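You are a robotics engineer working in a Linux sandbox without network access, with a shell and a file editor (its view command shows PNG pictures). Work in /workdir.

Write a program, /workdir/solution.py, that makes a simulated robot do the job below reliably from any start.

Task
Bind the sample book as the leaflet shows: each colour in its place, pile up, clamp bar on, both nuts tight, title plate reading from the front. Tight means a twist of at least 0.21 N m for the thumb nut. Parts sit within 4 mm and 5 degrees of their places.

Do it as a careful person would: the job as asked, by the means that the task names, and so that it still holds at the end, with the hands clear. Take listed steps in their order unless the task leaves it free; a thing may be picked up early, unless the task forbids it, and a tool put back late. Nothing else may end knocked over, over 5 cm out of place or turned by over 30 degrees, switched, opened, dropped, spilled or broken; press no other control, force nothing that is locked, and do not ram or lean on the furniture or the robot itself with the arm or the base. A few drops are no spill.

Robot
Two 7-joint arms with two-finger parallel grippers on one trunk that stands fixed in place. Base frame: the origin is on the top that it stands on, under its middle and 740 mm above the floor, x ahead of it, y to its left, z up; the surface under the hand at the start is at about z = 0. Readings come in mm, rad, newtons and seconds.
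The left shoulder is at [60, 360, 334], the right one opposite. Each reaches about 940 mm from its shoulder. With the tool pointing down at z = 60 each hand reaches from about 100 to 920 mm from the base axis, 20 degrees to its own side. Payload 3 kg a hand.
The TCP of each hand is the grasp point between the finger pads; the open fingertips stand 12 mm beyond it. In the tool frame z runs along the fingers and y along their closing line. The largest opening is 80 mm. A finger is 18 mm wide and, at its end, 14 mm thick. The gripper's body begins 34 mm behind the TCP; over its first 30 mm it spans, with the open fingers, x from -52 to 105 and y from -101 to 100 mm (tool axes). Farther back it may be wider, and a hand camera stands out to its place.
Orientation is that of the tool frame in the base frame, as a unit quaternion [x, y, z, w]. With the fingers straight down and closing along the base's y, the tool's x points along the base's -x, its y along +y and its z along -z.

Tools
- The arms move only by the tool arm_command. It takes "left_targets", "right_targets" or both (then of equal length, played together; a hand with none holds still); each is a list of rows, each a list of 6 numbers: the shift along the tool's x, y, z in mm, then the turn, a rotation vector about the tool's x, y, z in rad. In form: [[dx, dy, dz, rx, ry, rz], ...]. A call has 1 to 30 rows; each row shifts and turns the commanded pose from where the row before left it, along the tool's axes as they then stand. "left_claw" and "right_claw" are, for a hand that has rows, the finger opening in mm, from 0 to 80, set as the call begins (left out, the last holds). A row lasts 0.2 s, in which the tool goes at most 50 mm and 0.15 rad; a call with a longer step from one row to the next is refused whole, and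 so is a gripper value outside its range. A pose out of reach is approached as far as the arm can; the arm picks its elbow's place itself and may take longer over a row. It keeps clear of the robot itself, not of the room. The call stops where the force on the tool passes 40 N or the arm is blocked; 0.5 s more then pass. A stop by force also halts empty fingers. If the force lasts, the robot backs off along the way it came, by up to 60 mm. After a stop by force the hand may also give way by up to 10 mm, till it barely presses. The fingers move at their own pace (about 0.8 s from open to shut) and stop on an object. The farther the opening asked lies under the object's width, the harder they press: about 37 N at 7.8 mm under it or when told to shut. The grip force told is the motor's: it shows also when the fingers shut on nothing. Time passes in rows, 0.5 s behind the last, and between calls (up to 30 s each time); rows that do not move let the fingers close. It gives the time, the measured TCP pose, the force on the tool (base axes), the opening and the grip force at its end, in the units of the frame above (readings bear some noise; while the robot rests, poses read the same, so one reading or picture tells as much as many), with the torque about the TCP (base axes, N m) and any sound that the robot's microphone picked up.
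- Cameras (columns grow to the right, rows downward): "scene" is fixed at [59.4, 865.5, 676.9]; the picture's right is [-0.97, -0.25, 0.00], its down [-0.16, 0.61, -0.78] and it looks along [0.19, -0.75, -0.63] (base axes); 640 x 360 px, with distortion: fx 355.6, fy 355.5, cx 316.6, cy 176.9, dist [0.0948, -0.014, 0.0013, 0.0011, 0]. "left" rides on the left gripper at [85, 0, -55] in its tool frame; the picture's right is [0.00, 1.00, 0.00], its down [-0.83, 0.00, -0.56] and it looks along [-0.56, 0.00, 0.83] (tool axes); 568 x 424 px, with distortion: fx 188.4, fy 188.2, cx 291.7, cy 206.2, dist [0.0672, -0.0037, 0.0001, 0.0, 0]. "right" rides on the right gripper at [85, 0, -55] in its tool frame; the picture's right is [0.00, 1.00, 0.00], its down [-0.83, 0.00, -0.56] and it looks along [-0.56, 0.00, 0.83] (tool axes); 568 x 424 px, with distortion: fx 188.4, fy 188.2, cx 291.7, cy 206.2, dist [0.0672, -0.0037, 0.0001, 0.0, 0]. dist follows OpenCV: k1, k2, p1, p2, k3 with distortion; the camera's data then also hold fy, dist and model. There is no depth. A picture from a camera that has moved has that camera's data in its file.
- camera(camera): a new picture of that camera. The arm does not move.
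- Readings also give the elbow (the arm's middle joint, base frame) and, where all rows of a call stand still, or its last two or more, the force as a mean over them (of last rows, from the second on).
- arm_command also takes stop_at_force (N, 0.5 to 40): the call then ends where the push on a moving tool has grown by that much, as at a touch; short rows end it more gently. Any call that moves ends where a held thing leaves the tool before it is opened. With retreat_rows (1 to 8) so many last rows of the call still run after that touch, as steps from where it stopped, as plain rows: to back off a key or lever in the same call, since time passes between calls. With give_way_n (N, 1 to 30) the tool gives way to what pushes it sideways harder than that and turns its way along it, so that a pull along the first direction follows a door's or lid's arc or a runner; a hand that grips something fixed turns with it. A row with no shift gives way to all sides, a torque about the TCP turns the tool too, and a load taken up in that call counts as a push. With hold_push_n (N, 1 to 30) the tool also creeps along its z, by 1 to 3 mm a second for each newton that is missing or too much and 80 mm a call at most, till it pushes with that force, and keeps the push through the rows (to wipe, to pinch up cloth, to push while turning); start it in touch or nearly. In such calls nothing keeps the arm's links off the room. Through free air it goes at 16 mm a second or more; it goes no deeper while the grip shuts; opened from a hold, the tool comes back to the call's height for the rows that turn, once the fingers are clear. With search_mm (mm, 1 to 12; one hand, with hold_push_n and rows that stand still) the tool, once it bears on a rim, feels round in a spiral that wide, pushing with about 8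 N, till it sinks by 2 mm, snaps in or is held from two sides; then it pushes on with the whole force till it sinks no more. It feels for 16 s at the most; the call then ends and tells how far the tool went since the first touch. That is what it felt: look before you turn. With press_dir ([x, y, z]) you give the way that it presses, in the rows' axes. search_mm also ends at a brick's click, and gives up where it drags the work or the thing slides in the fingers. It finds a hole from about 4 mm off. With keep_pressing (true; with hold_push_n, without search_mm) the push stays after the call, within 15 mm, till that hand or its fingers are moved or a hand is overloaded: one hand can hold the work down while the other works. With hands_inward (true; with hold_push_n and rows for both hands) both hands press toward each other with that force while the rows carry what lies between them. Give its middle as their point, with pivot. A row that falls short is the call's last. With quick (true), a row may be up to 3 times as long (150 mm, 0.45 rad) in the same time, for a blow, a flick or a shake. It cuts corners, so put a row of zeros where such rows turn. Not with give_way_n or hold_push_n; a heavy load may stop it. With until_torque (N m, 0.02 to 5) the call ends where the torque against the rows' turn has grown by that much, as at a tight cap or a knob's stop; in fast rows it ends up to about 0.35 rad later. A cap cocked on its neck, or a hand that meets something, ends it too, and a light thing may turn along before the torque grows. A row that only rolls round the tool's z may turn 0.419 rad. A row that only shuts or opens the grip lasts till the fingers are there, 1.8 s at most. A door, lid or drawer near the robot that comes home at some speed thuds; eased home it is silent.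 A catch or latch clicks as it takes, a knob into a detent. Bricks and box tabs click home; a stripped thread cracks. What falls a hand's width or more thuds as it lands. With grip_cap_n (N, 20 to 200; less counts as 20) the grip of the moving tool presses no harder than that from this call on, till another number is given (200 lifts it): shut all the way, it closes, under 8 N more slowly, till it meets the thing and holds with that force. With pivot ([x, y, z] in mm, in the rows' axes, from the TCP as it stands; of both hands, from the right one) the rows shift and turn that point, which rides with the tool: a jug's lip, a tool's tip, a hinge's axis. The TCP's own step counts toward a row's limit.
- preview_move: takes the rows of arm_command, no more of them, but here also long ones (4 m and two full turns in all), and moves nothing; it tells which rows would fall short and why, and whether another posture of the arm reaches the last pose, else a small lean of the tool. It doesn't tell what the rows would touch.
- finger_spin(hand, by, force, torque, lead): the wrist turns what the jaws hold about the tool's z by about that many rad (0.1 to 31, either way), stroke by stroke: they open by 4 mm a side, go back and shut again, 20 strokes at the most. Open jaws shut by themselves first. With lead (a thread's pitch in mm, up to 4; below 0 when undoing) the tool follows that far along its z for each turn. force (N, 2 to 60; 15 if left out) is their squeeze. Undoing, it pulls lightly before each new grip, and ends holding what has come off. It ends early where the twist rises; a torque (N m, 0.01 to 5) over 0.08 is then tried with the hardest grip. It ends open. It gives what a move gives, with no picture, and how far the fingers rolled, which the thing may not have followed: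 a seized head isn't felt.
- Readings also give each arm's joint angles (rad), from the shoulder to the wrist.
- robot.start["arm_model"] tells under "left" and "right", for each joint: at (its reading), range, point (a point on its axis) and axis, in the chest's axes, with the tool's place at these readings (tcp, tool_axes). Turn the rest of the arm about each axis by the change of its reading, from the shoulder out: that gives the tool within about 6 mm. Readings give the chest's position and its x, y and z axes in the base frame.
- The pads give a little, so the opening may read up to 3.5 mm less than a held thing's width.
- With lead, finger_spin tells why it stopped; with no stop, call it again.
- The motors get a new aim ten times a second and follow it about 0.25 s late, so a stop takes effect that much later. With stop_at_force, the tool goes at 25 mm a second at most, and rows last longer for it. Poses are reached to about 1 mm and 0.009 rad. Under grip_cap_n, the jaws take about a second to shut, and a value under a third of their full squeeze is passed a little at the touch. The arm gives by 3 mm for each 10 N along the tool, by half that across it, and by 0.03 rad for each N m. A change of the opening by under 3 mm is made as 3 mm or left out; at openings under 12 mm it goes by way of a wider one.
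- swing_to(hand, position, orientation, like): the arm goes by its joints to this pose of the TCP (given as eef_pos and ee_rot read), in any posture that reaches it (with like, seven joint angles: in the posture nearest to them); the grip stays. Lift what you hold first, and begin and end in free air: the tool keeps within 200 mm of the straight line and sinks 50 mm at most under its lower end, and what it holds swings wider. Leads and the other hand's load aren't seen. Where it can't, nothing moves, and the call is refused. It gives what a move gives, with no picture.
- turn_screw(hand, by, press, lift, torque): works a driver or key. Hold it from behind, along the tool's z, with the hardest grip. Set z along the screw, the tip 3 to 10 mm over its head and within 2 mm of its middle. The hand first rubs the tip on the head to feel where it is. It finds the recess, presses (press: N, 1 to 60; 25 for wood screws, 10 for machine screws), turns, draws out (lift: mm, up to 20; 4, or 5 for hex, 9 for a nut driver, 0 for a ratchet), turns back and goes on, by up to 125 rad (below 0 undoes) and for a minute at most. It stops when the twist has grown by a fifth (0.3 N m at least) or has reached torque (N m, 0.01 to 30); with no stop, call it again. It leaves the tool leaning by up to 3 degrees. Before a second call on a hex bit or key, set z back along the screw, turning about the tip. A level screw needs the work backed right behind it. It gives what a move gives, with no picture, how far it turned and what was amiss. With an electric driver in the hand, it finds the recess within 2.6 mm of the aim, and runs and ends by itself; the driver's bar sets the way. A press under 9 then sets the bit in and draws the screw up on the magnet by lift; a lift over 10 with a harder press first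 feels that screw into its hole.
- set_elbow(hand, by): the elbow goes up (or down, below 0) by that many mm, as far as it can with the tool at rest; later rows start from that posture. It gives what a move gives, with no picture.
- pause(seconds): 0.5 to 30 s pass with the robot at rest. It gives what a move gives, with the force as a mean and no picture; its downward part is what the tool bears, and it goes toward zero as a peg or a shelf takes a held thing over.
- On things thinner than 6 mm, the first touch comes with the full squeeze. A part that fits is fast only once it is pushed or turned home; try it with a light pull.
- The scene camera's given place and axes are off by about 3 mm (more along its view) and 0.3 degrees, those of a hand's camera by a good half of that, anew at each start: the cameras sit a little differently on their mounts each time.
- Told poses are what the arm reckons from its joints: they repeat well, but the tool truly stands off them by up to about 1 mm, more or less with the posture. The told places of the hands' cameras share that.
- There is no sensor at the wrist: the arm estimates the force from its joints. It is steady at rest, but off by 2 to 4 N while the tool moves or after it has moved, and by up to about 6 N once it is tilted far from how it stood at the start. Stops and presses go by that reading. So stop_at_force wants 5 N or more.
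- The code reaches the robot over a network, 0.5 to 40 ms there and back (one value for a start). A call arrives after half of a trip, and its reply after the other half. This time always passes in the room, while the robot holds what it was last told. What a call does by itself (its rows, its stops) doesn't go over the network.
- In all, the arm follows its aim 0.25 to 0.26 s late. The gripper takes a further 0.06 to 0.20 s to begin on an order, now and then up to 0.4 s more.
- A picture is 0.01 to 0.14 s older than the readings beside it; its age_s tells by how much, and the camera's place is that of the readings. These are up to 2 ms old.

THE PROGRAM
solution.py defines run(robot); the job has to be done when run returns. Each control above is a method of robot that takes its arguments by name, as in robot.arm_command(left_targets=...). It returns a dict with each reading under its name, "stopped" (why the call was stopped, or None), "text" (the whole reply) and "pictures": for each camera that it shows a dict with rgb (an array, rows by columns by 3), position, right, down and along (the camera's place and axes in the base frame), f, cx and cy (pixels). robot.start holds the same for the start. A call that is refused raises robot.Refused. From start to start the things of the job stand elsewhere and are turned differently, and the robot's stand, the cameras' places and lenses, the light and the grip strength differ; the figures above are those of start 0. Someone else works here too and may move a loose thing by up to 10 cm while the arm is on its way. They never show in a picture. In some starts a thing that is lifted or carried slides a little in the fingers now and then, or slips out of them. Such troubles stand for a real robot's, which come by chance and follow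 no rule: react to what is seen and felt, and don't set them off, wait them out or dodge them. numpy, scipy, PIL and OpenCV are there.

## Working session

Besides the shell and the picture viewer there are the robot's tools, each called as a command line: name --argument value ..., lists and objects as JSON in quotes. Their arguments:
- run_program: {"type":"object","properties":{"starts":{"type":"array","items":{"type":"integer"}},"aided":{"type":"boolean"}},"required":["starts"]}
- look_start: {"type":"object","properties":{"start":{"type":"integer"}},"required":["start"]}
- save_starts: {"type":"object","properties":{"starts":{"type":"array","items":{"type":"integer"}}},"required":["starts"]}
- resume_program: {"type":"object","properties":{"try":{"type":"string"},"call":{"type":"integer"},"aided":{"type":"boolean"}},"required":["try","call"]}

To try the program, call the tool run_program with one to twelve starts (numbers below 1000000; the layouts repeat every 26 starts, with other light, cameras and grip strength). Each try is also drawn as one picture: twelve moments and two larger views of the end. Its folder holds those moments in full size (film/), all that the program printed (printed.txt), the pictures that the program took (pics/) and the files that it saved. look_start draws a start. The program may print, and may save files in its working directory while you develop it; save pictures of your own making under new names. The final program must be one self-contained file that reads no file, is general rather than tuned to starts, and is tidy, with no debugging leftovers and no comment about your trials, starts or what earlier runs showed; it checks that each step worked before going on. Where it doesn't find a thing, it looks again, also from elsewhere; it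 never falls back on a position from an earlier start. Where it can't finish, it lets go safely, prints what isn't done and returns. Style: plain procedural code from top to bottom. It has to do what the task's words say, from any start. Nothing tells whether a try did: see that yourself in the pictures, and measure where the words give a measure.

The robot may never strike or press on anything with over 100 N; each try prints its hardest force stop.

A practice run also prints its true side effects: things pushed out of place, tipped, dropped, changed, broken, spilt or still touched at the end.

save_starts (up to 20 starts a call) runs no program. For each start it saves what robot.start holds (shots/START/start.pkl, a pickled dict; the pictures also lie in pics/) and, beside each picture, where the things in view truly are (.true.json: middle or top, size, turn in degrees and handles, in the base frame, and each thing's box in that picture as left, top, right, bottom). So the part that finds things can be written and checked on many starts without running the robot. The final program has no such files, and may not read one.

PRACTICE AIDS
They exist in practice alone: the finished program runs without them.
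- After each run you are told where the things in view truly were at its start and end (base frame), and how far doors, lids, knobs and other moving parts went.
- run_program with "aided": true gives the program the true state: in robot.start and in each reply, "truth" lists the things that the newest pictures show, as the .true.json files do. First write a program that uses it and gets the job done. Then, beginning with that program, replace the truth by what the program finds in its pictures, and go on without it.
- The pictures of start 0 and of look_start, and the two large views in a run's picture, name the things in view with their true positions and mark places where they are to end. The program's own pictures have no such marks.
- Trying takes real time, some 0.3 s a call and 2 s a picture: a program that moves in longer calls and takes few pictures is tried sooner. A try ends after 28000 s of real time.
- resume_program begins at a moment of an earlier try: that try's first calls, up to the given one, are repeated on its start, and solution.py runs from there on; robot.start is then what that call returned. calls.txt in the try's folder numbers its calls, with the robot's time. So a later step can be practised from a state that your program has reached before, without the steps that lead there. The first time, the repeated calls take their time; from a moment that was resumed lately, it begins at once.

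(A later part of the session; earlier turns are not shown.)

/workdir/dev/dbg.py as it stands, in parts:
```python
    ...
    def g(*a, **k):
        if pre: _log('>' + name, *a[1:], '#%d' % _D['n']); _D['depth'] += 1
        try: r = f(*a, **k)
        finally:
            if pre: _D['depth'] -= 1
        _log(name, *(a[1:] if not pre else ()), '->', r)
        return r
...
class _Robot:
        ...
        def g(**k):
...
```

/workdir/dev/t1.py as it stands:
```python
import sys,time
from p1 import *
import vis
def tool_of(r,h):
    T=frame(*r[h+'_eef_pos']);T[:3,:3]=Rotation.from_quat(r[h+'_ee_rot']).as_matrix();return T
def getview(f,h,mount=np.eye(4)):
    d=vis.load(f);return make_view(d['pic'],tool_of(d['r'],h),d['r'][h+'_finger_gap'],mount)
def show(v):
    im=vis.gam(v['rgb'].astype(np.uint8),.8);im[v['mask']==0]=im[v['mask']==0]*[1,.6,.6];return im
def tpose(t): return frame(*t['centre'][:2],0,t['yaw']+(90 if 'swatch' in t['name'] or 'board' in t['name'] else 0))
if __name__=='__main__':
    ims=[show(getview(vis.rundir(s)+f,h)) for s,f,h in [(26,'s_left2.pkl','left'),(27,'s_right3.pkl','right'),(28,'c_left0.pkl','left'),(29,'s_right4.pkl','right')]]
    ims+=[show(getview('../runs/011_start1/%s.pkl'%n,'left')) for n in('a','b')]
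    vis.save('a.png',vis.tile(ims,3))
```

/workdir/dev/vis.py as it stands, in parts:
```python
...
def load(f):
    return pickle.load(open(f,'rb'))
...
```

View /workdir/runs/030_start82/film.png

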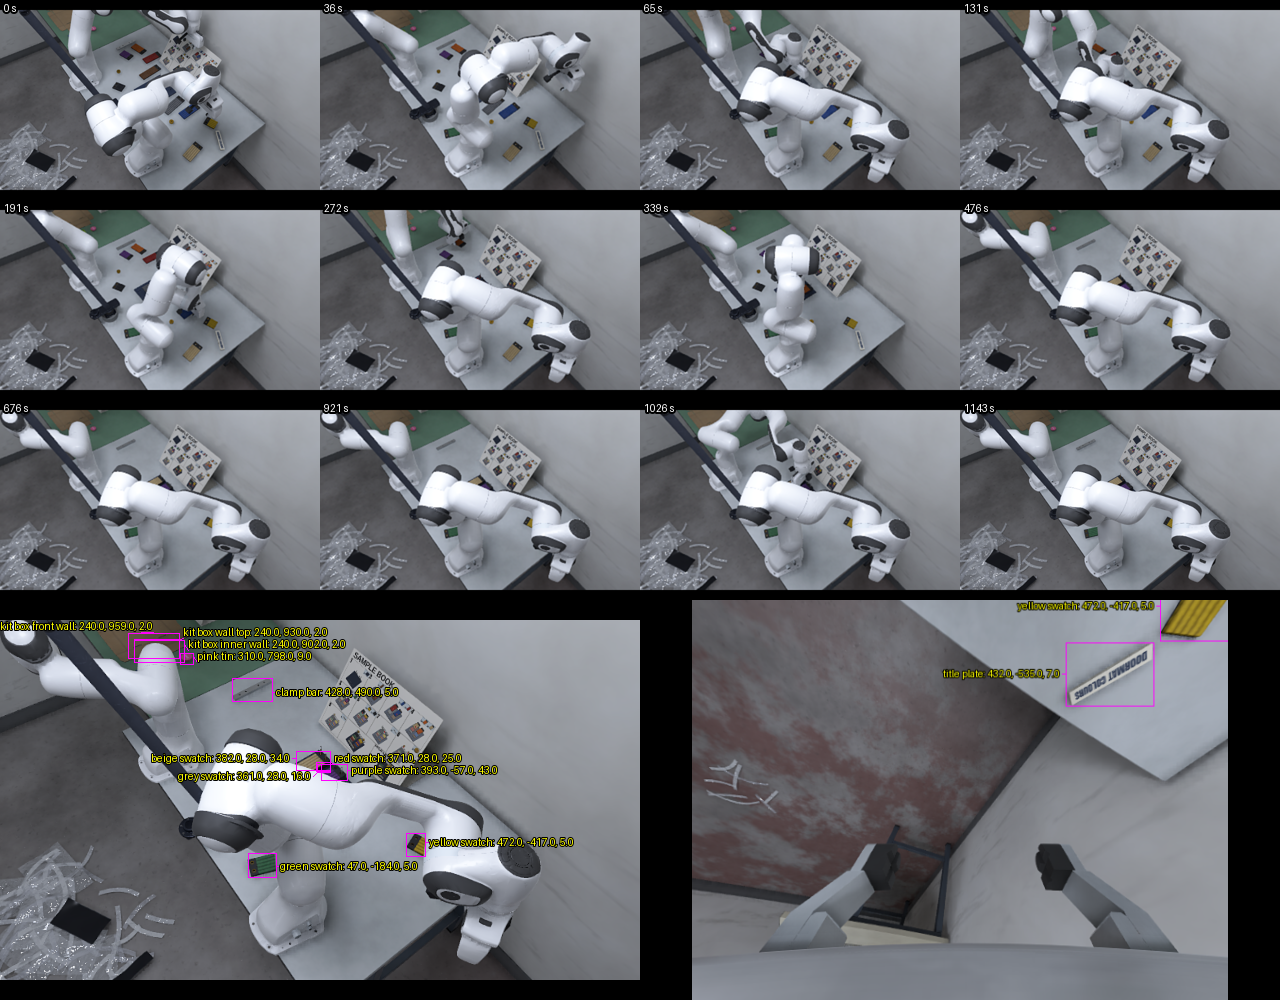

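```bash
cd /workdir; python3 - <<'E'
import pickle,glob,numpy as np
np.set_printoptions(precision=2,suppress=True)
for f in sorted(glob.glob('runs/030_start82/state_*.pkl'))+glob.glob('runs/029_start4/v00*.pkl')[-1:]:
    j=pickle.load(open(f,'rb'))['job']; g=j['loose'].get('green swatch'); print(f, None if g is None else (g[:3,3], np.degrees(np.arctan2(g[1,0],g[0,0]))))
for n in (271,286,293):
    v=pickle.load(open('runs/030_start82/v%04d.pkl'%n,'rb')); r=v['r']; print({k:r[k] for k in r if 'joint' in k or 'pos' in k or 'elbow' in k or k=='stopped'})
E
cat dev/plan.py; awk '/>fit_part green/{p=1} p' runs/030_start82/log.txt | sed -n 14,45p | cut -c1-200
```

```text
runs/030_start82/state_beige_swatch.pkl (array([  48.91, -183.04,    0.  ]), np.float64(158.73731684064663))
runs/030_start82/state_blue_swatch.pkl (array([  48.91, -183.04,    0.  ]), np.float64(158.73731684064663))
runs/030_start82/state_brown_swatch.pkl (array([  48.91, -183.04,    0.  ]), np.float64(158.73731684064663))
runs/030_start82/state_green_swatch.pkl (array([  48.91, -183.04,    0.  ]), np.float64(158.73731684064663))
runs/030_start82/state_grey_swatch.pkl (array([  48.91, -183.04,    0.  ]), np.float64(158.73731684064663))
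runs/030_start82/state_orange_swatch.pkl (array([  48.91, -183.04,    0.  ]), np.float64(158.73731684064663))
runs/030_start82/state_purple_swatch.pkl (array([  48.91, -183.04,    0.  ]), np.float64(158.73731684064663))
runs/030_start82/state_red_swatch.pkl (array([  48.91, -183.04,    0.  ]), np.float64(158.73731684064663))
runs/029_start4/v0013.pkl None
{'stopped': None, 'left_eef_pos': [286.8, -137.0, 119.6], 'left_joint angles': [2.855, -1.724, -1.581, 2.238, -1.772, 1.482, 0.396], 'left_elbow': [383.0, 368.9, 284.9], 'right_eef_pos': [250.8, -712.6, 342.0], 'right_joint angles': [-0.517, -0.527, -0.508, 2.505, -0.278, 1.121, 0.232], 'right_elbow': [-43.9, -347.0, 642.9], "left joints allow a turn about the tool's z of": [4.014, -1.571], 'chest position': [0.1, -0.1, 333.9]}
{'stopped': None, 'left_eef_pos': [284.2, -126.0, 185.1], 'left_joint angles': [2.815, -1.41, -1.531, 2.272, -1.494, 1.316, 0.389], 'left_elbow': [381.0, 381.9, 388.0], 'right_eef_pos': [250.7, -712.6, 342.0], 'right_joint angles': [-0.517, -0.527, -0.508, 2.505, -0.278, 1.121, 0.232], 'right_elbow': [-43.9, -347.0, 642.9], "left joints allow a turn about the tool's z of": [4.014, -1.571], 'chest position': [0.1, -0.1, 333.9]}
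{'stopped': None, 'left_eef_pos': [286.2, -136.1, 116.6], 'left_joint angles': [2.857, -1.721, -1.587, 2.236, -1.768, 1.482, 0.405], 'left_elbow': [383.0, 369.1, 285.0], 'right_eef_pos': [250.9, -712.5, 341.9], 'right_joint angles': [-0.517, -0.527, -0.508, 2.505, -0.278, 1.119, 0.232], 'right_elbow': [-43.9, -347.0, 642.9], "left joints allow a turn about the tool's z of": [4.014, -1.571], 'chest position': [0.1, -0.1, 333.9]}
from t1 import *
import vis,sys,time
exec(open('p2.py').read())
def make_job(s):
    T=vis.truth(s);b=T['sample board'];job=dict(board=frame(*b['centre'][:2],0,b['yaw']+90),loose={},placed={})
    job['table']=job['board'][:2,3].copy();job['leaflet']=frame(T['leaflet']['centre'][0]-94,T['leaflet']['centre'][1])
    nuts=iter(['first nut','second nut'])
    for k,t in T.items():
        if 'nut' in k: job['loose'][next(nuts)]=tpose(t)
        elif k in PARTS: job['loose'][k]=tpose(t)
    return job
if __name__=='__main__':
  for s in (range(26,52) if len(sys.argv)<2 else [26+int(a) for a in sys.argv[1:]]):
    job=make_job(s);out=[]
    if len(job['loose'])<14: out.append('unknown %s'%[n for n in PARTS if n not in job['loose']])
    for name in PARTS:
        if name in job['loose']:
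            pose=job['loose'][name];G=list(grips(job,name,pose))
            D=next((g for g in G if seat_for(job,name,g[0],g[1]) is not None),None)
            g=D or (G[0] if G else None)
            if g is None: out.append('%s NONE (%.0f,%.0f,y%.0f)'%(name,*pose[:2,3],yaw_of(pose)))
            elif D is None or len(G)<12 or g[2]-PARTS[name]['size'][1]<8:
                out.append('%s%s n%d %s a%.0f l%.0f s%.0f'%(name.split()[0],'' if D else ' STAGE',len(G),g[0][0],g[1][0,3],to_polar('left',g[1])[4],g[2]-PARTS[name]['size'][1]))
            job['loose'].pop(name)
        job['placed'][name]=place_of(job,name)
    print('L%d'%(s%26),'; '.join(out),flush=True)
  travel FAILED left [-9.8 -160.2 70.6 y158.7 t40.0]
  travel FAILED right [-18.2 -156.9 70.6 y158.7 t40.0]
  travel FAILED left [-17.3 -157.3 77.5 y158.7 t30.0]
  travel FAILED left [-18.2 -156.9 70.6 y158.7 t40.0]
  travel FAILED left [6.3 -166.5 84.5 y-21.3 t-8.0]
  travel FAILED left [6.3 -166.5 84.5 y158.7 t8.0]
  travel FAILED left [-1.5 -163.4 83.5 y-21.3 t-15.0]
  travel FAILED left [-1.5 -163.4 83.5 y158.7 t15.0]
  travel FAILED left [-0.7 -163.7 81.4 y-21.3 t-22.0]
  travel FAILED left [-1.7 -163.3 81.0 y158.7 t23.0]
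  travel FAILED left [-0.5 -163.8 77.5 y158.7 t30.0]
  travel FAILED left [-9.1 -160.5 81.4 y-21.3 t-22.0]
  travel FAILED left [-10.1 -160.1 81.0 y158.7 t23.0]
  travel FAILED right [-9.8 -160.2 70.6 y158.7 t40.0]
  travel FAILED left [6.3 -166.5 84.5 y-21.3 t-8.0]
  travel FAILED left [6.3 -166.5 84.5 y158.7 t8.0]
  travel FAILED left [-1.5 -163.4 83.5 y-21.3 t-15.0]
  travel FAILED left [-1.5 -163.4 83.5 y158.7 t15.0]
  travel FAILED left [-0.7 -163.7 81.4 y-21.3 t-22.0]
  travel FAILED left [-1.7 -163.3 81.0 y158.7 t23.0]
  travel FAILED left [-9.1 -160.5 81.4 y-21.3 t-22.0]
  travel FAILED left [-10.1 -160.1 81.0 y158.7 t23.0]
  travel FAILED right [-9.8 -160.2 70.6 y158.7 t40.0]
  travel FAILED left [-8.9 -160.6 77.5 y158.7 t30.0]
  travel FAILED right [-17.3 -157.3 77.5 y158.7 t30.0]
  travel FAILED left [-9.8 -160.2 70.6 y158.7 t40.0]
  travel FAILED right [-18.2 -156.9 70.6 y158.7 t40.0]
  travel FAILED left [-17.3 -157.3 77.5 y158.7 t30.0]
  travel FAILED left [-18.2 -156.9 70.6 y158.7 t40.0]
  travel FAILED right [-26.6 -153.7 70.6 y158.7 t40.0]
  travel FAILED left [-26.6 -153.7 70.6 y158.7 t40.0]
  travel FAILED left [6.3 -166.5 84.5 y-21.3 t-8.0]
```

```bash
cd /workdir; for s in 85 92; do awk '/>fit_part title/{p=1} p' runs/030_start$s/log.txt | head -22 | cut -c1-230; done; for s in 81 83 84 86 87 88 89 90 91; do awk '/>fit_part title/{p=1} p' runs/030_start$s/log.txt | grep "reach_for\|line_up\|FAILED" | cut -c1-200; done
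```

```text
>fit_part title plate #661
 >take title plate #661
  reach_for title plate False -> (right,[0.0 0.0 17.0 y-0.0 t-0.0],44,None)
  pic 664 right [403.7 -528.1 87.2 y-1.3 t-0.2]
  see title plate True [403.9 -528.3 0.0 y-1.4 t0.0] truth (404.00,-530.00,7.00) -2.00 0
 take -> (right,[0.2 -0.4 18.0 y-0.4 t-0.2])
 >put_in right title plate [0.2 -0.4 18.0 y-0.4 t-0.2] #670
  line_up right title plate [0.2 -0.4 18.0 y-0.4 t-0.2] -> None
  >lay_down right title plate [0.2 -0.4 18.0 y-0.4 t-0.2] #670
   pic 678 right [400.6 -491.6 88.0 y-1.7 t-0.2]
   see title plate True [400.9 -490.6 0.0 y-1.6 t0.0] truth (401.00,-492.00,7.00) -2.00 0
  lay_down -> None
 put_in -> None
 >take title plate #678
  reach_for title plate False -> (right,[0.0 0.0 17.0 y-0.0 t-0.0],44,None)
  pic 681 right [400.7 -490.7 87.0 y-1.7 t0.3]
  see title plate True [401.0 -490.7 0.0 y-1.6 t0.0] truth (401.00,-492.00,7.00) -2.00 0
 take -> (right,[-0.5 -0.2 16.6 y-0.1 t-0.0])
 >put_in right title plate [-0.5 -0.2 16.6 y-0.1 t-0.0] #690
  line_up right title plate [-0.5 -0.2 16.6 y-0.1 t-0.0] -> None
  >lay_down right title plate [-0.5 -0.2 16.6 y-0.1 t-0.0] #690
   pic 698 right [400.4 -490.2 86.6 y-1.7 t-0.1]
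>fit_part title plate #736
 >take title plate #736
  reach_for title plate False -> (right,[0.0 0.0 17.0 y-0.0 t-0.0],44,None)
  pic 739 right [432.3 -548.9 87.1 y18.5 t0.2]
  see title plate True [434.8 -548.0 0.0 y18.5 t0.0] truth (435.00,-548.00,7.00) 19.00 0
 take -> (right,[-0.5 -0.2 17.1 y-0.1 t0.3])
 >put_in right title plate [-0.5 -0.2 17.1 y-0.1 t0.3] #748
  line_up right title plate [-0.5 -0.2 17.1 y-0.1 t0.3] -> None
  >lay_down right title plate [-0.5 -0.2 17.1 y-0.1 t0.3] #748
   pic 756 right [448.0 -557.3 87.0 y17.9 t0.2]
   see title plate True [448.0 -557.6 0.0 y18.3 t0.0] truth (448.00,-557.00,7.00) 18.00 0
  lay_down -> None
 put_in -> None
 >take title plate #756
  reach_for title plate False -> (right,[0.0 0.0 17.0 y-0.0 t-0.0],44,None)
  pic 759 right [447.6 -558.3 86.8 y18.5 t0.3]
  see title plate True [447.6 -557.7 0.0 y18.2 t0.0] truth (448.00,-557.00,7.00) 18.00 0
 take -> (right,[0.3 0.5 16.8 y-0.3 t0.1])
 >put_in right title plate [0.3 0.5 16.8 y-0.3 t0.1] #766
  line_up right title plate [0.3 0.5 16.8 y-0.3 t0.1] -> None
  >lay_down right title plate [0.3 0.5 16.8 y-0.3 t0.1] #766
   pic 774 right [447.3 -556.1 86.2 y17.9 t0.1]
  reach_for title plate False -> (right,[0.0 0.0 17.0 y180.0 t-0.0],44,None)
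  line_up right title plate [0.1 -0.9 16.6 y-179.7 t-0.1] -> ([0.4 -0.3 17.2 y-179.7 t-0.3],[250.6 -14.7 10.2 y-90.6 t0.1])
  travel FAILED left [261.3 -374.8 87.0 y178.9 t-0.0]
  travel FAILED left [261.3 -374.8 87.0 y178.9 t-0.0]
  travel FAILED left [249.1 -374.6 87.0 y178.9 t-0.0]
  travel FAILED left [273.6 -375.1 87.0 y178.9 t-0.0]
  reach_for title plate False -> (left,[0.0 0.0 18.1 y-0.0 t-8.0],36,None)
  line_up left title plate [0.9 -0.2 17.3 y0.3 t-7.6] -> ([1.0 -0.1 17.5 y0.2 t-7.5],[255.3 39.4 10.1 y-87.8 t0.0])
  reach_for title plate False -> (right,[12.2 0.0 17.0 y180.0 t-0.0],44,None)
  line_up right title plate [12.2 0.2 17.1 y179.7 t0.3] -> ([13.1 0.9 17.1 y-179.8 t0.4],[249.8 84.7 10.2 y-90.4 t0.1])
  line_up right title plate [13.1 0.9 17.1 y-179.8 t0.4] -> ([12.9 1.0 17.2 y-180.0 t0.3],[249.8 84.4 10.1 y-90.4 t0.1])
  line_up right title plate [12.9 1.0 17.2 y-180.0 t0.3] -> ([12.5 1.0 17.6 y-179.9 t0.3],[250.0 84.4 9.9 y-90.3 t0.1])
  reach_for title plate False -> (right,[0.0 0.0 17.0 y180.0 t-0.0],44,None)
  line_up right title plate [0.4 0.1 17.2 y-179.8 t-0.1] -> ([0.4 1.1 17.4 y-180.0 t-0.1],[249.9 84.6 10.2 y-90.4 t0.1])
  reach_for title plate False -> (right,[0.0 0.0 17.0 y180.0 t-0.0],44,None)
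  line_up right title plate [0.2 -0.2 17.1 y179.6 t0.0] -> ([0.3 0.1 16.8 y179.7 t-0.0],[254.1 187.2 9.7 y-90.8 t0.1])
  reach_for title plate False -> (left,[0.0 0.0 17.0 y-0.0 t-0.0],44,None)
  line_up left title plate [-0.2 -0.2 17.7 y-0.5 t0.0] -> ([-0.9 -0.3 18.1 y-0.1 t-0.1],[253.6 84.4 10.2 y-89.8 t0.0])
  reach_for title plate False -> (left,[36.8 0.0 17.0 y-0.0 t-0.0],36,None)
  line_up left title plate [36.3 -0.4 16.8 y0.0 t0.1] -> ([36.2 0.6 17.3 y-0.1 t0.1],[248.8 -11.7 10.1 y-90.1 t0.1])
  reach_for title plate False -> (right,[-49.0 0.0 20.0 y180.0 t40.0],36,None)
  line_up right title plate [-48.6 -0.0 20.5 y-179.9 t39.8] -> None
  reach_for title plate False -> (right,[0.0 0.0 17.0 y180.0 t-0.0],44,None)
  line_up right title plate [-0.3 0.2 17.1 y-179.9 t-0.1] -> ([-0.3 1.5 16.9 y179.9 t-0.3],[200.7 38.7 10.0 y-90.3 t0.1])
  reach_for title plate False -> (right,[0.0 0.0 17.0 y180.0 t-0.0],44,None)
  line_up right title plate [-0.2 -0.2 16.7 y-179.7 t0.2] -> ([-0.4 -0.5 17.2 y179.8 t0.6],[251.9 -63.4 10.3 y-90.5 t0.0])
  reach_for title plate False -> (right,[0.0 0.0 17.0 y180.0 t-0.0],44,None)
  line_up right title plate [0.0 -0.1 16.7 y179.8 t0.3] -> ([0.8 0.0 17.4 y179.9 t0.6],[252.0 -114.0 9.9 y-90.3 t0.0])
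```

```bash
cd /workdir; for r in runs/0*_start*; do n=${r##*start}; if grep -q "bound\|Not done" $r/printed.txt 2>/dev/null; then echo "$((n%26)) $r $(tail -1 $r/printed.txt | cut -c1-50)"; fi; done | sort -n
```

```text
0 runs/015_start0 Not done: brown swatch, grey swatch, blue swatch, 
0 runs/025_start0 The sample book is bound.
0 runs/026_start52 Not done: yellow swatch went in by touch, but is n
1 runs/026_start53 The sample book is bound.
2 runs/026_start54 Not done: beige swatch went in by touch, but is no
2 runs/027_start80 Not done: clamp bar is not in; first nut is not in
3 runs/030_start81 The sample book is bound.
4 runs/030_start82 Not done: green swatch is not in; yellow swatch is
5 runs/027_start57 Not done: second nut did not come tight.
5 runs/030_start83 The sample book is bound.
6 runs/027_start58 Not done: second nut did not come tight.
6 runs/030_start84 The sample book is bound.
7 runs/030_start85 Not done: title plate is not in.
8 runs/030_start86 The sample book is bound.
9 runs/027_start61 Not done: clamp bar is not in; first nut is not in
9 runs/030_start87 The sample book is bound.
10 runs/030_start88 The sample book is bound.
11 runs/027_start63 Not done: second nut is not in; title plate is not
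11 runs/030_start89 The sample book is bound.
12 runs/030_start90 The sample book is bound.
13 runs/030_start91 The sample book is bound.
14 runs/030_start92 Not done: title plate is not in.
15 runs/027_start67 The sample book is bound.
16 runs/027_start68 The sample book is bound.
17 runs/027_start69 Not done: second nut did not come tight; title pla
21 runs/027_start73 The sample book is bound.
22 runs/027_start74 Not done: second nut is not in; title plate is not
23 runs/027_start75 Not done: second nut is not in; title plate is not
25 runs/027_start77 Not done: clamp bar is not in; first nut is not in
```

```bash
cd /workdir; python3 - <<'E'
import pickle,glob,numpy as np
np.set_printoptions(precision=2,suppress=True,linewidth=200)
st=pickle.load(open(glob.glob('shots/*/start.pkl')[0],'rb'))
print(st['arm_model']['left'])
rows=[]
for f in sorted(glob.glob('runs/030_*/v*.pkl')+glob.glob('runs/027_*/v*.pkl')):
    try: v=pickle.load(open(f,'rb'))
    except Exception: continue
    r=v['r']
    for h in ('left','right'):
        if h+'_joint angles' in r: rows.append((f,h,h==v['hand'],r[h+'_eef_pos'],r[h+'_ee_rot'],r[h+'_joint angles'],r[h+'_elbow']))
pickle.dump(rows,open('dev/post.pkl','wb'))
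last=None
for f,h,a,p,o,q,e in rows:
    if a and (e[2]<480):
        k=(f[:16],h,tuple(np.round(np.array(p)/25)))
        if k!=last: print(f[5:],h,np.round(p),np.array(q),np.round(e))
        last=k
E
```

```text
{'at': [0.4297, 0.45972, 0.09913, 1.56085, -0.04869, 1.12225, 0.53913], 'range': [[-2.86234, 2.86234], [-1.72788, 1.72788], [-2.86234, 2.86234], [0.10472, 3.03687], [-2.86234, 2.86234], [-0.57596, 3.12414], [-3.64774, 2.07694]], 'point': [[60.0, 360.0, 0.0], [60.0, 360.0, 0.0], [187.4, 301.6, 283.2], [250.9, 263.5, 246.8], [580.6, 70.7, 155.0], [580.6, 70.7, 155.0], [656.2, 25.4, 48.1]], 'axis': [[0.0, 0.0, -1.0], [0.4167, 0.9091, 0.0], [-0.4033, 0.1848, -0.8962], [0.4952, 0.8677, -0.0439], [-0.7734, 0.4633, 0.4326], [0.5139, 0.8579, 0.0], [-0.001, 0.0006, 1.0]], 'slides': [False, False, False, False, False, False, False], 'tcp': [656.3, 25.4, -51.9], 'tool_axes': [[-1.0, 0.0005, -0.001], [0.0005, 1.0, -0.0006], [0.001, -0.0006, -1.0]]}
027_start57/v1089.pkl left [ 261. -374.   86.] [ 0.91  1.11  0.65  1.14 -0.66  1.09 -1.59] [214.  83. 415.]
027_start58/v0258.pkl right [239. 210.  92.] [ 0.43  1.15  1.16  1.64 -1.05  1.53  1.89] [ 303. -166.  434.]
027_start58/v0266.pkl right [242. 216.  95.] [ 0.46  1.18  1.17  1.55 -1.01  1.6   1.84] [ 299. -157.  423.]
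027_start58/v0280.pkl right [313. 227.  82.] [ 0.46  1.34  1.23  1.31 -1.12  1.73  0.15] [ 307. -152.  378.]
027_start58/v0291.pkl right [254. 227.  85.] [ 0.46  1.3   1.25  1.49 -1.18  1.68  0.29] [ 304. -151.  393.]
027_start58/v0294.pkl right [188. 189.  93.] [ 0.17  1.09  1.25  2.07 -1.28  1.09  2.08] [ 335. -233.  457.]
027_start58/v0303.pkl right [334.  84. 112.] [-0.3   1.1   1.33  2.17 -1.13  1.11  1.7 ] [ 361. -368.  459.]
027_start61/v0276.pkl right [200. 266.  82.] [ 0.38  1.03  0.99  1.85 -0.66  0.73 -1.14] [ 308. -188.  458.]
027_start61/v0286.pkl right [220. 314.  82.] [ 0.48  1.12  0.97  1.62 -0.63  0.82 -1.2 ] [ 298. -158.  430.]
027_start61/v0376.pkl right [361.  86. 112.] [-0.29  1.1   1.34  2.16 -1.29  1.13 -1.39] [ 361. -367.  461.]
027_start61/v0496.pkl right [320.  86. 112.] [-0.27  1.03  1.33  2.24 -1.26  1.07  1.82] [ 353. -359.  479.]
027_start61/v0538.pkl right [330. -38. 107.] [-0.97  1.45  1.37  2.66 -1.77  1.01  0.16] [ 306. -574.  356.]
027_start61/v0541.pkl right [330.  -6. 190.] [-0.53  1.23  1.64  2.27 -1.07  1.58  0.79] [ 356. -439.  446.]
027_start61/v0554.pkl right [335. -36. 108.] [-0.96  1.45  1.37  2.63 -1.66  1.01  0.09] [ 308. -571.  355.]
027_start61/v0557.pkl right [329.  -7. 190.] [-0.54  1.2   1.63  2.28 -1.06  1.56  0.78] [ 354. -440.  453.]
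027_start61/v0562.pkl right [319. -34. 109.] [-0.92  1.35  1.39  2.71 -1.87  1.    0.34] [ 313. -559.  389.]
027_start61/v0565.pkl right [329.  -7. 190.] [-0.54  1.18  1.63  2.28 -1.04  1.55  0.77] [ 351. -438.  459.]
027_start61/v0587.pkl right [331. -38. 111.] [-0.97  1.41  1.38  2.66 -1.71  0.96  0.13] [ 305. -573.  370.]
027_start61/v0590.pkl right [329.  -6. 190.] [-0.54  1.17  1.62  2.27 -1.03  1.54  0.76] [ 350. -437.  462.]
027_start61/v0612.pkl right [327. -36. 110.] [-0.97  1.44  1.38  2.67 -1.77  1.    0.17] [ 306. -573.  360.]
027_start61/v0615.pkl right [330.  -7. 190.] [-0.54  1.21  1.64  2.27 -1.06  1.57  0.79] [ 355. -440.  450.]
027_start61/v0637.pkl right [338. -34. 113.] [-0.95  1.45  1.39  2.61 -1.62  1.    0.06] [ 309. -570.  357.]
027_start61/v0640.pkl right [330.  -3. 190.] [-0.53  1.19  1.63  2.27 -1.05  1.55  0.78] [ 353. -436.  457.]
027_start61/v0662.pkl right [319. -36. 104.] [-0.94  1.4   1.37  2.71 -1.91  1.03  0.32] [ 311. -566.  371.]
027_start61/v0665.pkl right [330.  -6. 190.] [-0.53  1.23  1.64  2.27 -1.08  1.59  0.79] [ 357. -439.  444.]
027_start61/v0687.pkl right [332. -37. 111.] [-0.97  1.45  1.38  2.65 -1.72  1.    0.13] [ 304. -575.  358.]
027_start61/v0690.pkl right [329.  -7. 190.] [-0.54  1.2   1.63  2.28 -1.06  1.56  0.78] [ 354. -439.  453.]
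027_start61/v0703.pkl right [331. -34. 108.] [-0.95  1.42  1.37  2.63 -1.67  0.99  0.11] [ 310. -568.  364.]
027_start61/v0706.pkl right [330.  -6. 189.] [-0.54  1.18  1.62  2.27 -1.04  1.54  0.77] [ 351. -437.  460.]
027_start61/v0728.pkl right [330. -37. 111.] [-0.97  1.42  1.37  2.65 -1.68  0.96  0.1 ] [ 305. -574.  365.]
027_start61/v0731.pkl right [328.  -6. 191.] [-0.53  1.16  1.62  2.27 -1.03  1.54  0.76] [ 350. -435.  464.]
027_start61/v0753.pkl right [333. -37. 113.] [-0.97  1.4   1.37  2.65 -1.67  0.94  0.1 ] [ 305. -573.  372.]
027_start61/v0756.pkl right [328.  -7. 191.] [-0.55  1.13  1.62  2.29 -1.01  1.51  0.75] [ 346. -438.  472.]
027_start61/v0762.pkl right [335. -16. 124.] [-0.83  1.42  1.47  2.55 -1.55  1.13  0.02] [ 332. -536.  373.]
027_start61/v0790.pkl right [320.   3. 109.] [-0.51  1.16  1.46  2.45 -1.47  1.32  0.51] [ 356. -430.  452.]
027_start61/v0806.pkl right [332. -37. 110.] [-0.97  1.45  1.38  2.66 -1.75  1.01  0.15] [ 305. -574.  356.]
027_start61/v0809.pkl right [329.  -7. 190.] [-0.54  1.22  1.64  2.28 -1.07  1.58  0.79] [ 355. -441.  449.]
027_start61/v0836.pkl right [336. -37. 114.] [-0.98  1.45  1.38  2.64 -1.69  0.99  0.11] [ 304. -576.  358.]
027_start61/v0839.pkl right [331.  -6. 191.] [-0.54  1.19  1.63  2.27 -1.05  1.55  0.77] [ 352. -439.  457.]
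027_start63/v0532.pkl left [ 343. -305.   86.] [ 0.86  0.89  0.39  1.43 -0.4   0.9   0.33] [226. 116. 474.]
027_start63/v0553.pkl left [ 350. -309.   88.] [ 0.87  0.91  0.39  1.4  -0.38  0.92  0.32] [227. 114. 469.]
027_start63/v0568.pkl left [ 345. -310.   86.] [ 0.87  0.91  0.39  1.4  -0.39  0.92  0.32] [227. 113. 468.]
027_start63/v0643.pkl left [ 344. -311.   88.] [ 0.84  0.92  0.44  1.4  -0.43  0.92  0.34] [232. 116. 466.]
027_start63/v0658.pkl left [ 344. -309.   83.] [ 0.83  0.93  0.46  1.4  -0.45  0.93  0.35] [235. 116. 464.]
027_start63/v0673.pkl left [ 345. -310.   88.] [ 0.81  0.93  0.47  1.39 -0.47  0.94  0.36] [237. 118. 465.]
027_start63/v0703.pkl left [ 345. -309.   79.] [ 0.81  0.95  0.49  1.39 -0.5   0.94  0.38] [240. 117. 459.]
027_start63/v0733.pkl left [ 346. -311.   89.] [ 0.78  0.95  0.53  1.38 -0.52  0.95  0.38] [243. 121. 460.]
027_start63/v0778.pkl left [ 345. -309.   81.] [ 0.75  0.97  0.57  1.38 -0.58  0.96  0.41] [249. 123. 454.]
027_start63/v0793.pkl left [ 344. -312.   88.] [ 0.74  0.97  0.59  1.38 -0.58  0.97  0.41] [251. 125. 455.]
027_start63/v0808.pkl left [ 348. -309.   84.] [ 0.73  0.98  0.6   1.38 -0.59  0.97  0.41] [254. 126. 453.]
027_start63/v0928.pkl left [ 346. -311.   88.] [ 0.68  1.01  0.68  1.38 -0.69  1.    0.46] [262. 131. 449.]
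027_start63/v0943.pkl left [ 346. -309.   85.] [ 0.68  1.    0.67  1.38 -0.68  0.99  0.45] [263. 131. 449.]
027_start67/v0905.pkl left [ 289. -355.   89.] [ 0.8   0.99  0.61  1.41 -0.68  0.81  0.34] [235. 111. 452.]
027_start68/v0317.pkl left [ 224. -323.   82.] [ 0.7   0.99  0.71  1.51 -0.26  0.87 -1.57] [253. 126. 456.]
027_start68/v0628.pkl right [270. 372.  86.] [ 0.87  1.05  0.58  1.26 -0.47  0.91 -0.89] [224. -95. 431.]
027_start68/v0967.pkl left [ 338. -351.   86.] [ 1.    1.02  0.3   1.16 -0.3   1.01  0.06] [206.  85. 432.]
027_start69/v0428.pkl left [242. -95.  84.] [-0.2   1.23  1.36  2.3  -1.44  1.19  0.76] [373. 340. 424.]
027_start69/v0485.pkl left [347. -39.  96.] [-0.07  1.2   1.32  1.94 -1.16  1.76  0.23] [366. 300. 430.]
027_start69/v0498.pkl left [265. -44.  92.] [-0.01  1.23  1.35  2.05 -1.12  1.75  0.42] [365. 283. 423.]
027_start69/v0559.pkl right [406. 193.  94.] [ 0.22  1.25  1.22  1.5  -1.21  1.51  0.02] [ 345. -217.  407.]
027_start69/v0570.pkl right [332. 237.  80.] [ 0.41  1.29  1.19  1.39 -1.16  1.58  0.11] [ 315. -164.  391.]
027_start69/v0573.pkl right [276. 222.  89.] [ 0.34  1.11  1.14  1.7  -1.09  1.32  1.81] [ 317. -189.  442.]
027_start69/v0600.pkl left [373. 611.  84.] [-2.32  1.4   1.43  2.58 -1.6   1.35  0.29] [-95. 644. 378.]
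027_start69/v0612.pkl left [339. 106. 113.] [-1.    1.38  1.52  2.67 -1.54  1.38  0.09] [297. 578. 389.]
027_start69/v0622.pkl left [339.  85. 164.] [-0.95  1.26  1.66  2.62 -1.34  1.35  1.67] [301. 555. 437.]
027_start69/v0625.pkl left [381. 439.  84.] [-2.08  1.29  1.44  2.8  -1.6   1.26  0.95] [-19. 668. 411.]
027_start69/v0636.pkl left [317.  86. 114.] [-0.93  1.35  1.52  2.67 -1.51  1.35  1.74] [312. 557. 401.]
027_start69/v1022.pkl left [ 343. -274.   84.] [ 0.63  0.9   0.64  1.57 -0.65  0.9   0.46] [264. 150. 479.]
027_start69/v1439.pkl right [ 394. -359.   89.] [-1.85  1.42  1.45  2.79 -1.63  1.38 -2.05] [  52. -684.  372.]
027_start69/v1473.pkl right [393. 128. 138.] [ 0.16  1.27  1.35  1.54 -1.2   1.89  0.11] [ 350. -231.  411.]
027_start69/v1482.pkl right [342. 123. 118.] [ 0.14  1.28  1.36  1.68 -1.19  1.85  0.22] [ 353. -236.  408.]
027_start69/v1492.pkl right [163.  25.  88.] [-0.35  1.34  1.43  2.6  -1.57  1.3   0.69] [ 380. -388.  395.]
027_start69/v1501.pkl right [340.  67. 116.] [-0.4   1.35  1.47  2.25 -1.46  1.35  0.29] [ 378. -404.  395.]
027_start73/v0289.pkl right [220. 329.  82.] [ 0.58  1.12  0.91  1.48 -0.52  0.93 -1.42] [ 280. -137.  426.]
027_start73/v0302.pkl right [298. 352.  84.] [ 0.65  1.23  0.88  1.16 -0.5   1.1  -1.56] [ 274. -119.  390.]
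027_start73/v0388.pkl right [212. 194. 101.] [ 0.2   1.    1.2   2.04 -1.23  1.07  2.07] [ 320. -227.  480.]
027_start73/v0399.pkl right [346. 184. 114.] [ 0.01  1.19  1.25  1.79 -0.96  1.18  1.57] [ 362. -279.  429.]
027_start73/v0917.pkl right [ 374. -201.   86.] [-1.33  1.44  1.44  2.73 -1.64  1.4  -1.63] [ 215. -646.  365.]
027_start73/v0928.pkl right [339. 166. 116.] [-0.09  1.42  1.47  1.93 -1.46  1.43  0.29] [ 380. -306.  373.]
027_start73/v0949.pkl right [ 389. -163.   86.] [-1.17  1.43  1.44  2.64 -1.62  1.39 -1.36] [ 259. -617.  367.]
027_start73/v0959.pkl right [341. 166. 114.] [-0.09  1.41  1.46  1.94 -1.46  1.41  0.29] [ 380. -307.  375.]
027_start73/v0975.pkl right [340. 189. 165.] [-0.03  1.24  1.45  1.87 -1.29  1.37  1.8 ] [ 365. -286.  426.]
027_start75/v0335.pkl right [317.  87. 113.] [-0.28  1.08  1.36  2.24 -1.29  1.11  1.84] [ 358. -362.  469.]
027_start75/v0412.pkl right [ 453. -426.   85.] [-1.77  1.07  1.39  2.59 -1.44  1.05  1.33] [  83. -655.  473.]
027_start75/v0422.pkl right [362.  85. 115.] [-0.34  1.32  1.44  2.15 -1.42  1.32 -1.37] [ 378. -387.  402.]
027_start77/v0379.pkl left [154. -85.  82.] [-0.14  1.34  1.41  2.42 -1.54  1.29 -0.47] [379. 322. 394.]
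027_start77/v0449.pkl right [225. 360.  82.] [ 0.78  1.24  0.91  1.12 -0.67  1.24 -1.8 ] [240. -93. 389.]
027_start77/v0461.pkl right [398. 184. 113.] [ 0.16  0.97  0.98  1.69 -0.63  1.07 -1.82] [ 331. -246.  476.]
027_start77/v0486.pkl left [449. 710.  83.] [-2.08  1.42  1.42  2.19 -1.54  1.36  0.37] [-21. 675. 368.]
027_start77/v0521.pkl left [378. 191. 215.] [-1.23  1.18  1.89  2.67 -1.25  1.59 -0.59] [228. 600. 478.]
027_start77/v0598.pkl left [378. 191. 316.] [-1.36  1.46  2.17  2.72 -1.24  1.62 -1.87] [192. 647. 416.]
027_start77/v0618.pkl left [378. 190. 215.] [-1.24  1.19  1.9   2.68 -1.26  1.57 -0.59] [225. 602. 478.]
027_start77/v0710.pkl left [379. 191. 315.] [-1.36  1.45  2.16  2.72 -1.23  1.61 -1.88] [190. 647. 419.]
027_start77/v0793.pkl left [378. 191. 216.] [-1.24  1.19  1.9   2.68 -1.26  1.58 -0.58] [226. 603. 476.]
030_start82/v0271.pkl left [ 287. -137.  120.] [ 2.85 -1.72 -1.58  2.24 -1.77  1.48  0.4 ] [383. 369. 285.]
030_start82/v0286.pkl left [ 284. -126.  185.] [ 2.81 -1.41 -1.53  2.27 -1.49  1.32  0.39] [381. 382. 388.]
030_start82/v0293.pkl left [ 286. -136.  117.] [ 2.86 -1.72 -1.59  2.24 -1.77  1.48  0.41] [383. 369. 285.]
030_start82/v0308.pkl left [ 281. -124.  181.] [ 2.82 -1.41 -1.54  2.28 -1.5   1.32  0.4 ] [382. 381. 386.]
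030_start82/v0315.pkl left [ 282. -136.  119.] [ 2.86 -1.72 -1.58  2.24 -1.76  1.49  0.41] [383. 368. 285.]
030_start82/v0330.pkl left [ 280. -124.  185.] [ 2.82 -1.41 -1.53  2.28 -1.49  1.32  0.4 ] [381. 381. 389.]
030_start82/v0337.pkl left [ 287. -137.  122.] [ 2.86 -1.72 -1.57  2.23 -1.76  1.49  0.41] [383. 368. 286.]
030_start82/v0352.pkl left [ 285. -126.  187.] [ 2.82 -1.41 -1.52  2.27 -1.49  1.33  0.4 ] [381. 381. 389.]
030_start82/v0359.pkl left [ 287. -136.  117.] [ 2.85 -1.72 -1.58  2.24 -1.77  1.48  0.4 ] [383. 369. 285.]
030_start82/v0374.pkl left [ 282. -125.  181.] [ 2.81 -1.41 -1.54  2.28 -1.5   1.31  0.4 ] [381. 382. 387.]
030_start82/v0381.pkl left [ 285. -137.  121.] [ 2.85 -1.72 -1.58  2.24 -1.76  1.48  0.41] [383. 369. 286.]
030_start82/v0396.pkl left [ 284. -126.  186.] [ 2.82 -1.41 -1.53  2.27 -1.48  1.32  0.4 ] [381. 381. 390.]
030_start82/v0403.pkl left [ 290. -136.  120.] [ 2.86 -1.68 -1.59  2.23 -1.74  1.45  0.41] [385. 369. 299.]
030_start82/v0418.pkl left [ 285. -125.  184.] [ 2.82 -1.42 -1.53  2.27 -1.5   1.33  0.4 ] [382. 381. 386.]
030_start82/v0425.pkl left [ 288. -136.  120.] [ 2.86 -1.63 -1.61  2.23 -1.72  1.41  0.42] [386. 370. 311.]
030_start82/v0440.pkl left [ 279. -125.  182.] [ 2.81 -1.41 -1.54  2.29 -1.5   1.31  0.4 ] [381. 382. 388.]
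030_start82/v0447.pkl left [ 286. -136.  121.] [ 2.85 -1.72 -1.58  2.24 -1.76  1.48  0.41] [383. 369. 287.]
030_start82/v0462.pkl left [ 286. -125.  186.] [ 2.82 -1.41 -1.53  2.27 -1.49  1.32  0.4 ] [381. 381. 389.]
030_start82/v0469.pkl left [ 286. -136.  120.] [ 2.85 -1.72 -1.58  2.24 -1.77  1.48  0.41] [383. 369. 286.]
030_start82/v0484.pkl left [ 284. -125.  185.] [ 2.82 -1.41 -1.53  2.27 -1.49  1.32  0.4 ] [381. 381. 389.]
030_start82/v0491.pkl left [ 287. -137.  121.] [ 2.86 -1.72 -1.58  2.23 -1.76  1.49  0.41] [383. 368. 286.]
030_start82/v0506.pkl left [ 285. -125.  187.] [ 2.81 -1.41 -1.52  2.27 -1.49  1.32  0.4 ] [381. 382. 389.]
030_start82/v0513.pkl left [ 290. -138.  122.] [ 2.86 -1.72 -1.58  2.23 -1.76  1.48  0.4 ] [383. 369. 288.]
030_start82/v0528.pkl left [ 289. -126.  187.] [ 2.81 -1.41 -1.53  2.26 -1.48  1.32  0.39] [381. 382. 389.]
030_start82/v0535.pkl left [ 289. -137.  116.] [ 2.86 -1.72 -1.59  2.23 -1.77  1.48  0.4 ] [383. 368. 285.]
030_start82/v0550.pkl left [ 284. -126.  180.] [ 2.82 -1.42 -1.54  2.27 -1.5   1.32  0.4 ] [382. 380. 385.]
030_start82/v0557.pkl left [ 291. -136.  120.] [ 2.86 -1.63 -1.61  2.23 -1.71  1.41  0.42] [386. 369. 313.]
030_start82/v0572.pkl left [ 282. -125.  183.] [ 2.82 -1.41 -1.54  2.28 -1.5   1.31  0.4 ] [381. 381. 388.]
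030_start82/v0579.pkl left [ 287. -137.  120.] [ 2.86 -1.72 -1.58  2.23 -1.76  1.49  0.4 ] [383. 368. 285.]
030_start82/v0594.pkl left [ 285. -125.  186.] [ 2.81 -1.41 -1.53  2.27 -1.49  1.32  0.4 ] [381. 382. 389.]
030_start83/v0806.pkl left [ 272. -375.   86.] [ 0.75  1.32  1.01  1.02 -0.9   1.27 -1.59] [244.  92. 370.]
030_start84/v0232.pkl right [398.  83. 114.] [-0.25  1.01  1.21  2.01 -0.84  1.07 -1.74] [ 353. -354.  478.]
030_start85/v0517.pkl right [353. 344.  86.] [ 0.97  1.01  0.31  1.17 -0.32  0.99  0.27] [213. -90. 434.]
030_start87/v0253.pkl right [197. 267.  83.] [ 0.35  1.06  1.02  1.84 -0.71  0.74 -1.1 ] [ 314. -191.  450.]
030_start87/v0266.pkl right [219. 314.  83.] [ 0.47  1.14  1.    1.62 -0.69  0.83 -1.16] [ 302. -161.  426.]
030_start87/v0334.pkl right [360.  85. 111.] [-0.29  1.09  1.33  2.17 -1.27  1.11 -1.4 ] [ 360. -367.  464.]
030_start87/v0632.pkl right [276. 305.  85.] [ 0.41  1.33  1.24  1.49 -1.29  1.26  0.52] [ 315. -162.  384.]
030_start87/v0835.pkl left [ 305. -346.   89.] [ 1.3   0.93 -0.09  1.29  0.09  0.94  0.01] [148.  71. 458.]
030_start88/v0733.pkl left [ 284. -379.   88.] [ 1.15  1.05  0.21  1.08 -0.21  1.04  1.46] [173.  66. 422.]
030_start89/v0538.pkl left [ 343. -305.   85.] [ 0.89  0.89  0.36  1.44 -0.35  0.89  0.31] [223. 114. 475.]
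030_start90/v0514.pkl right [352. 314.  86.] [-1.42 -1.11  2.31  1.32  0.84  1.08 -0.27] [ 73. -47. 426.]
030_start91/v0374.pkl right [316. 334.  84.] [ 1.6   1.   -0.54  1.31  0.55  0.98  0.11] [ 93. -55. 446.]
030_start92/v0185.pkl left [ 330. -370.   85.] [ 1.04  1.1   0.31  1.02 -0.32  1.07  1.42] [199.  74. 408.]
```

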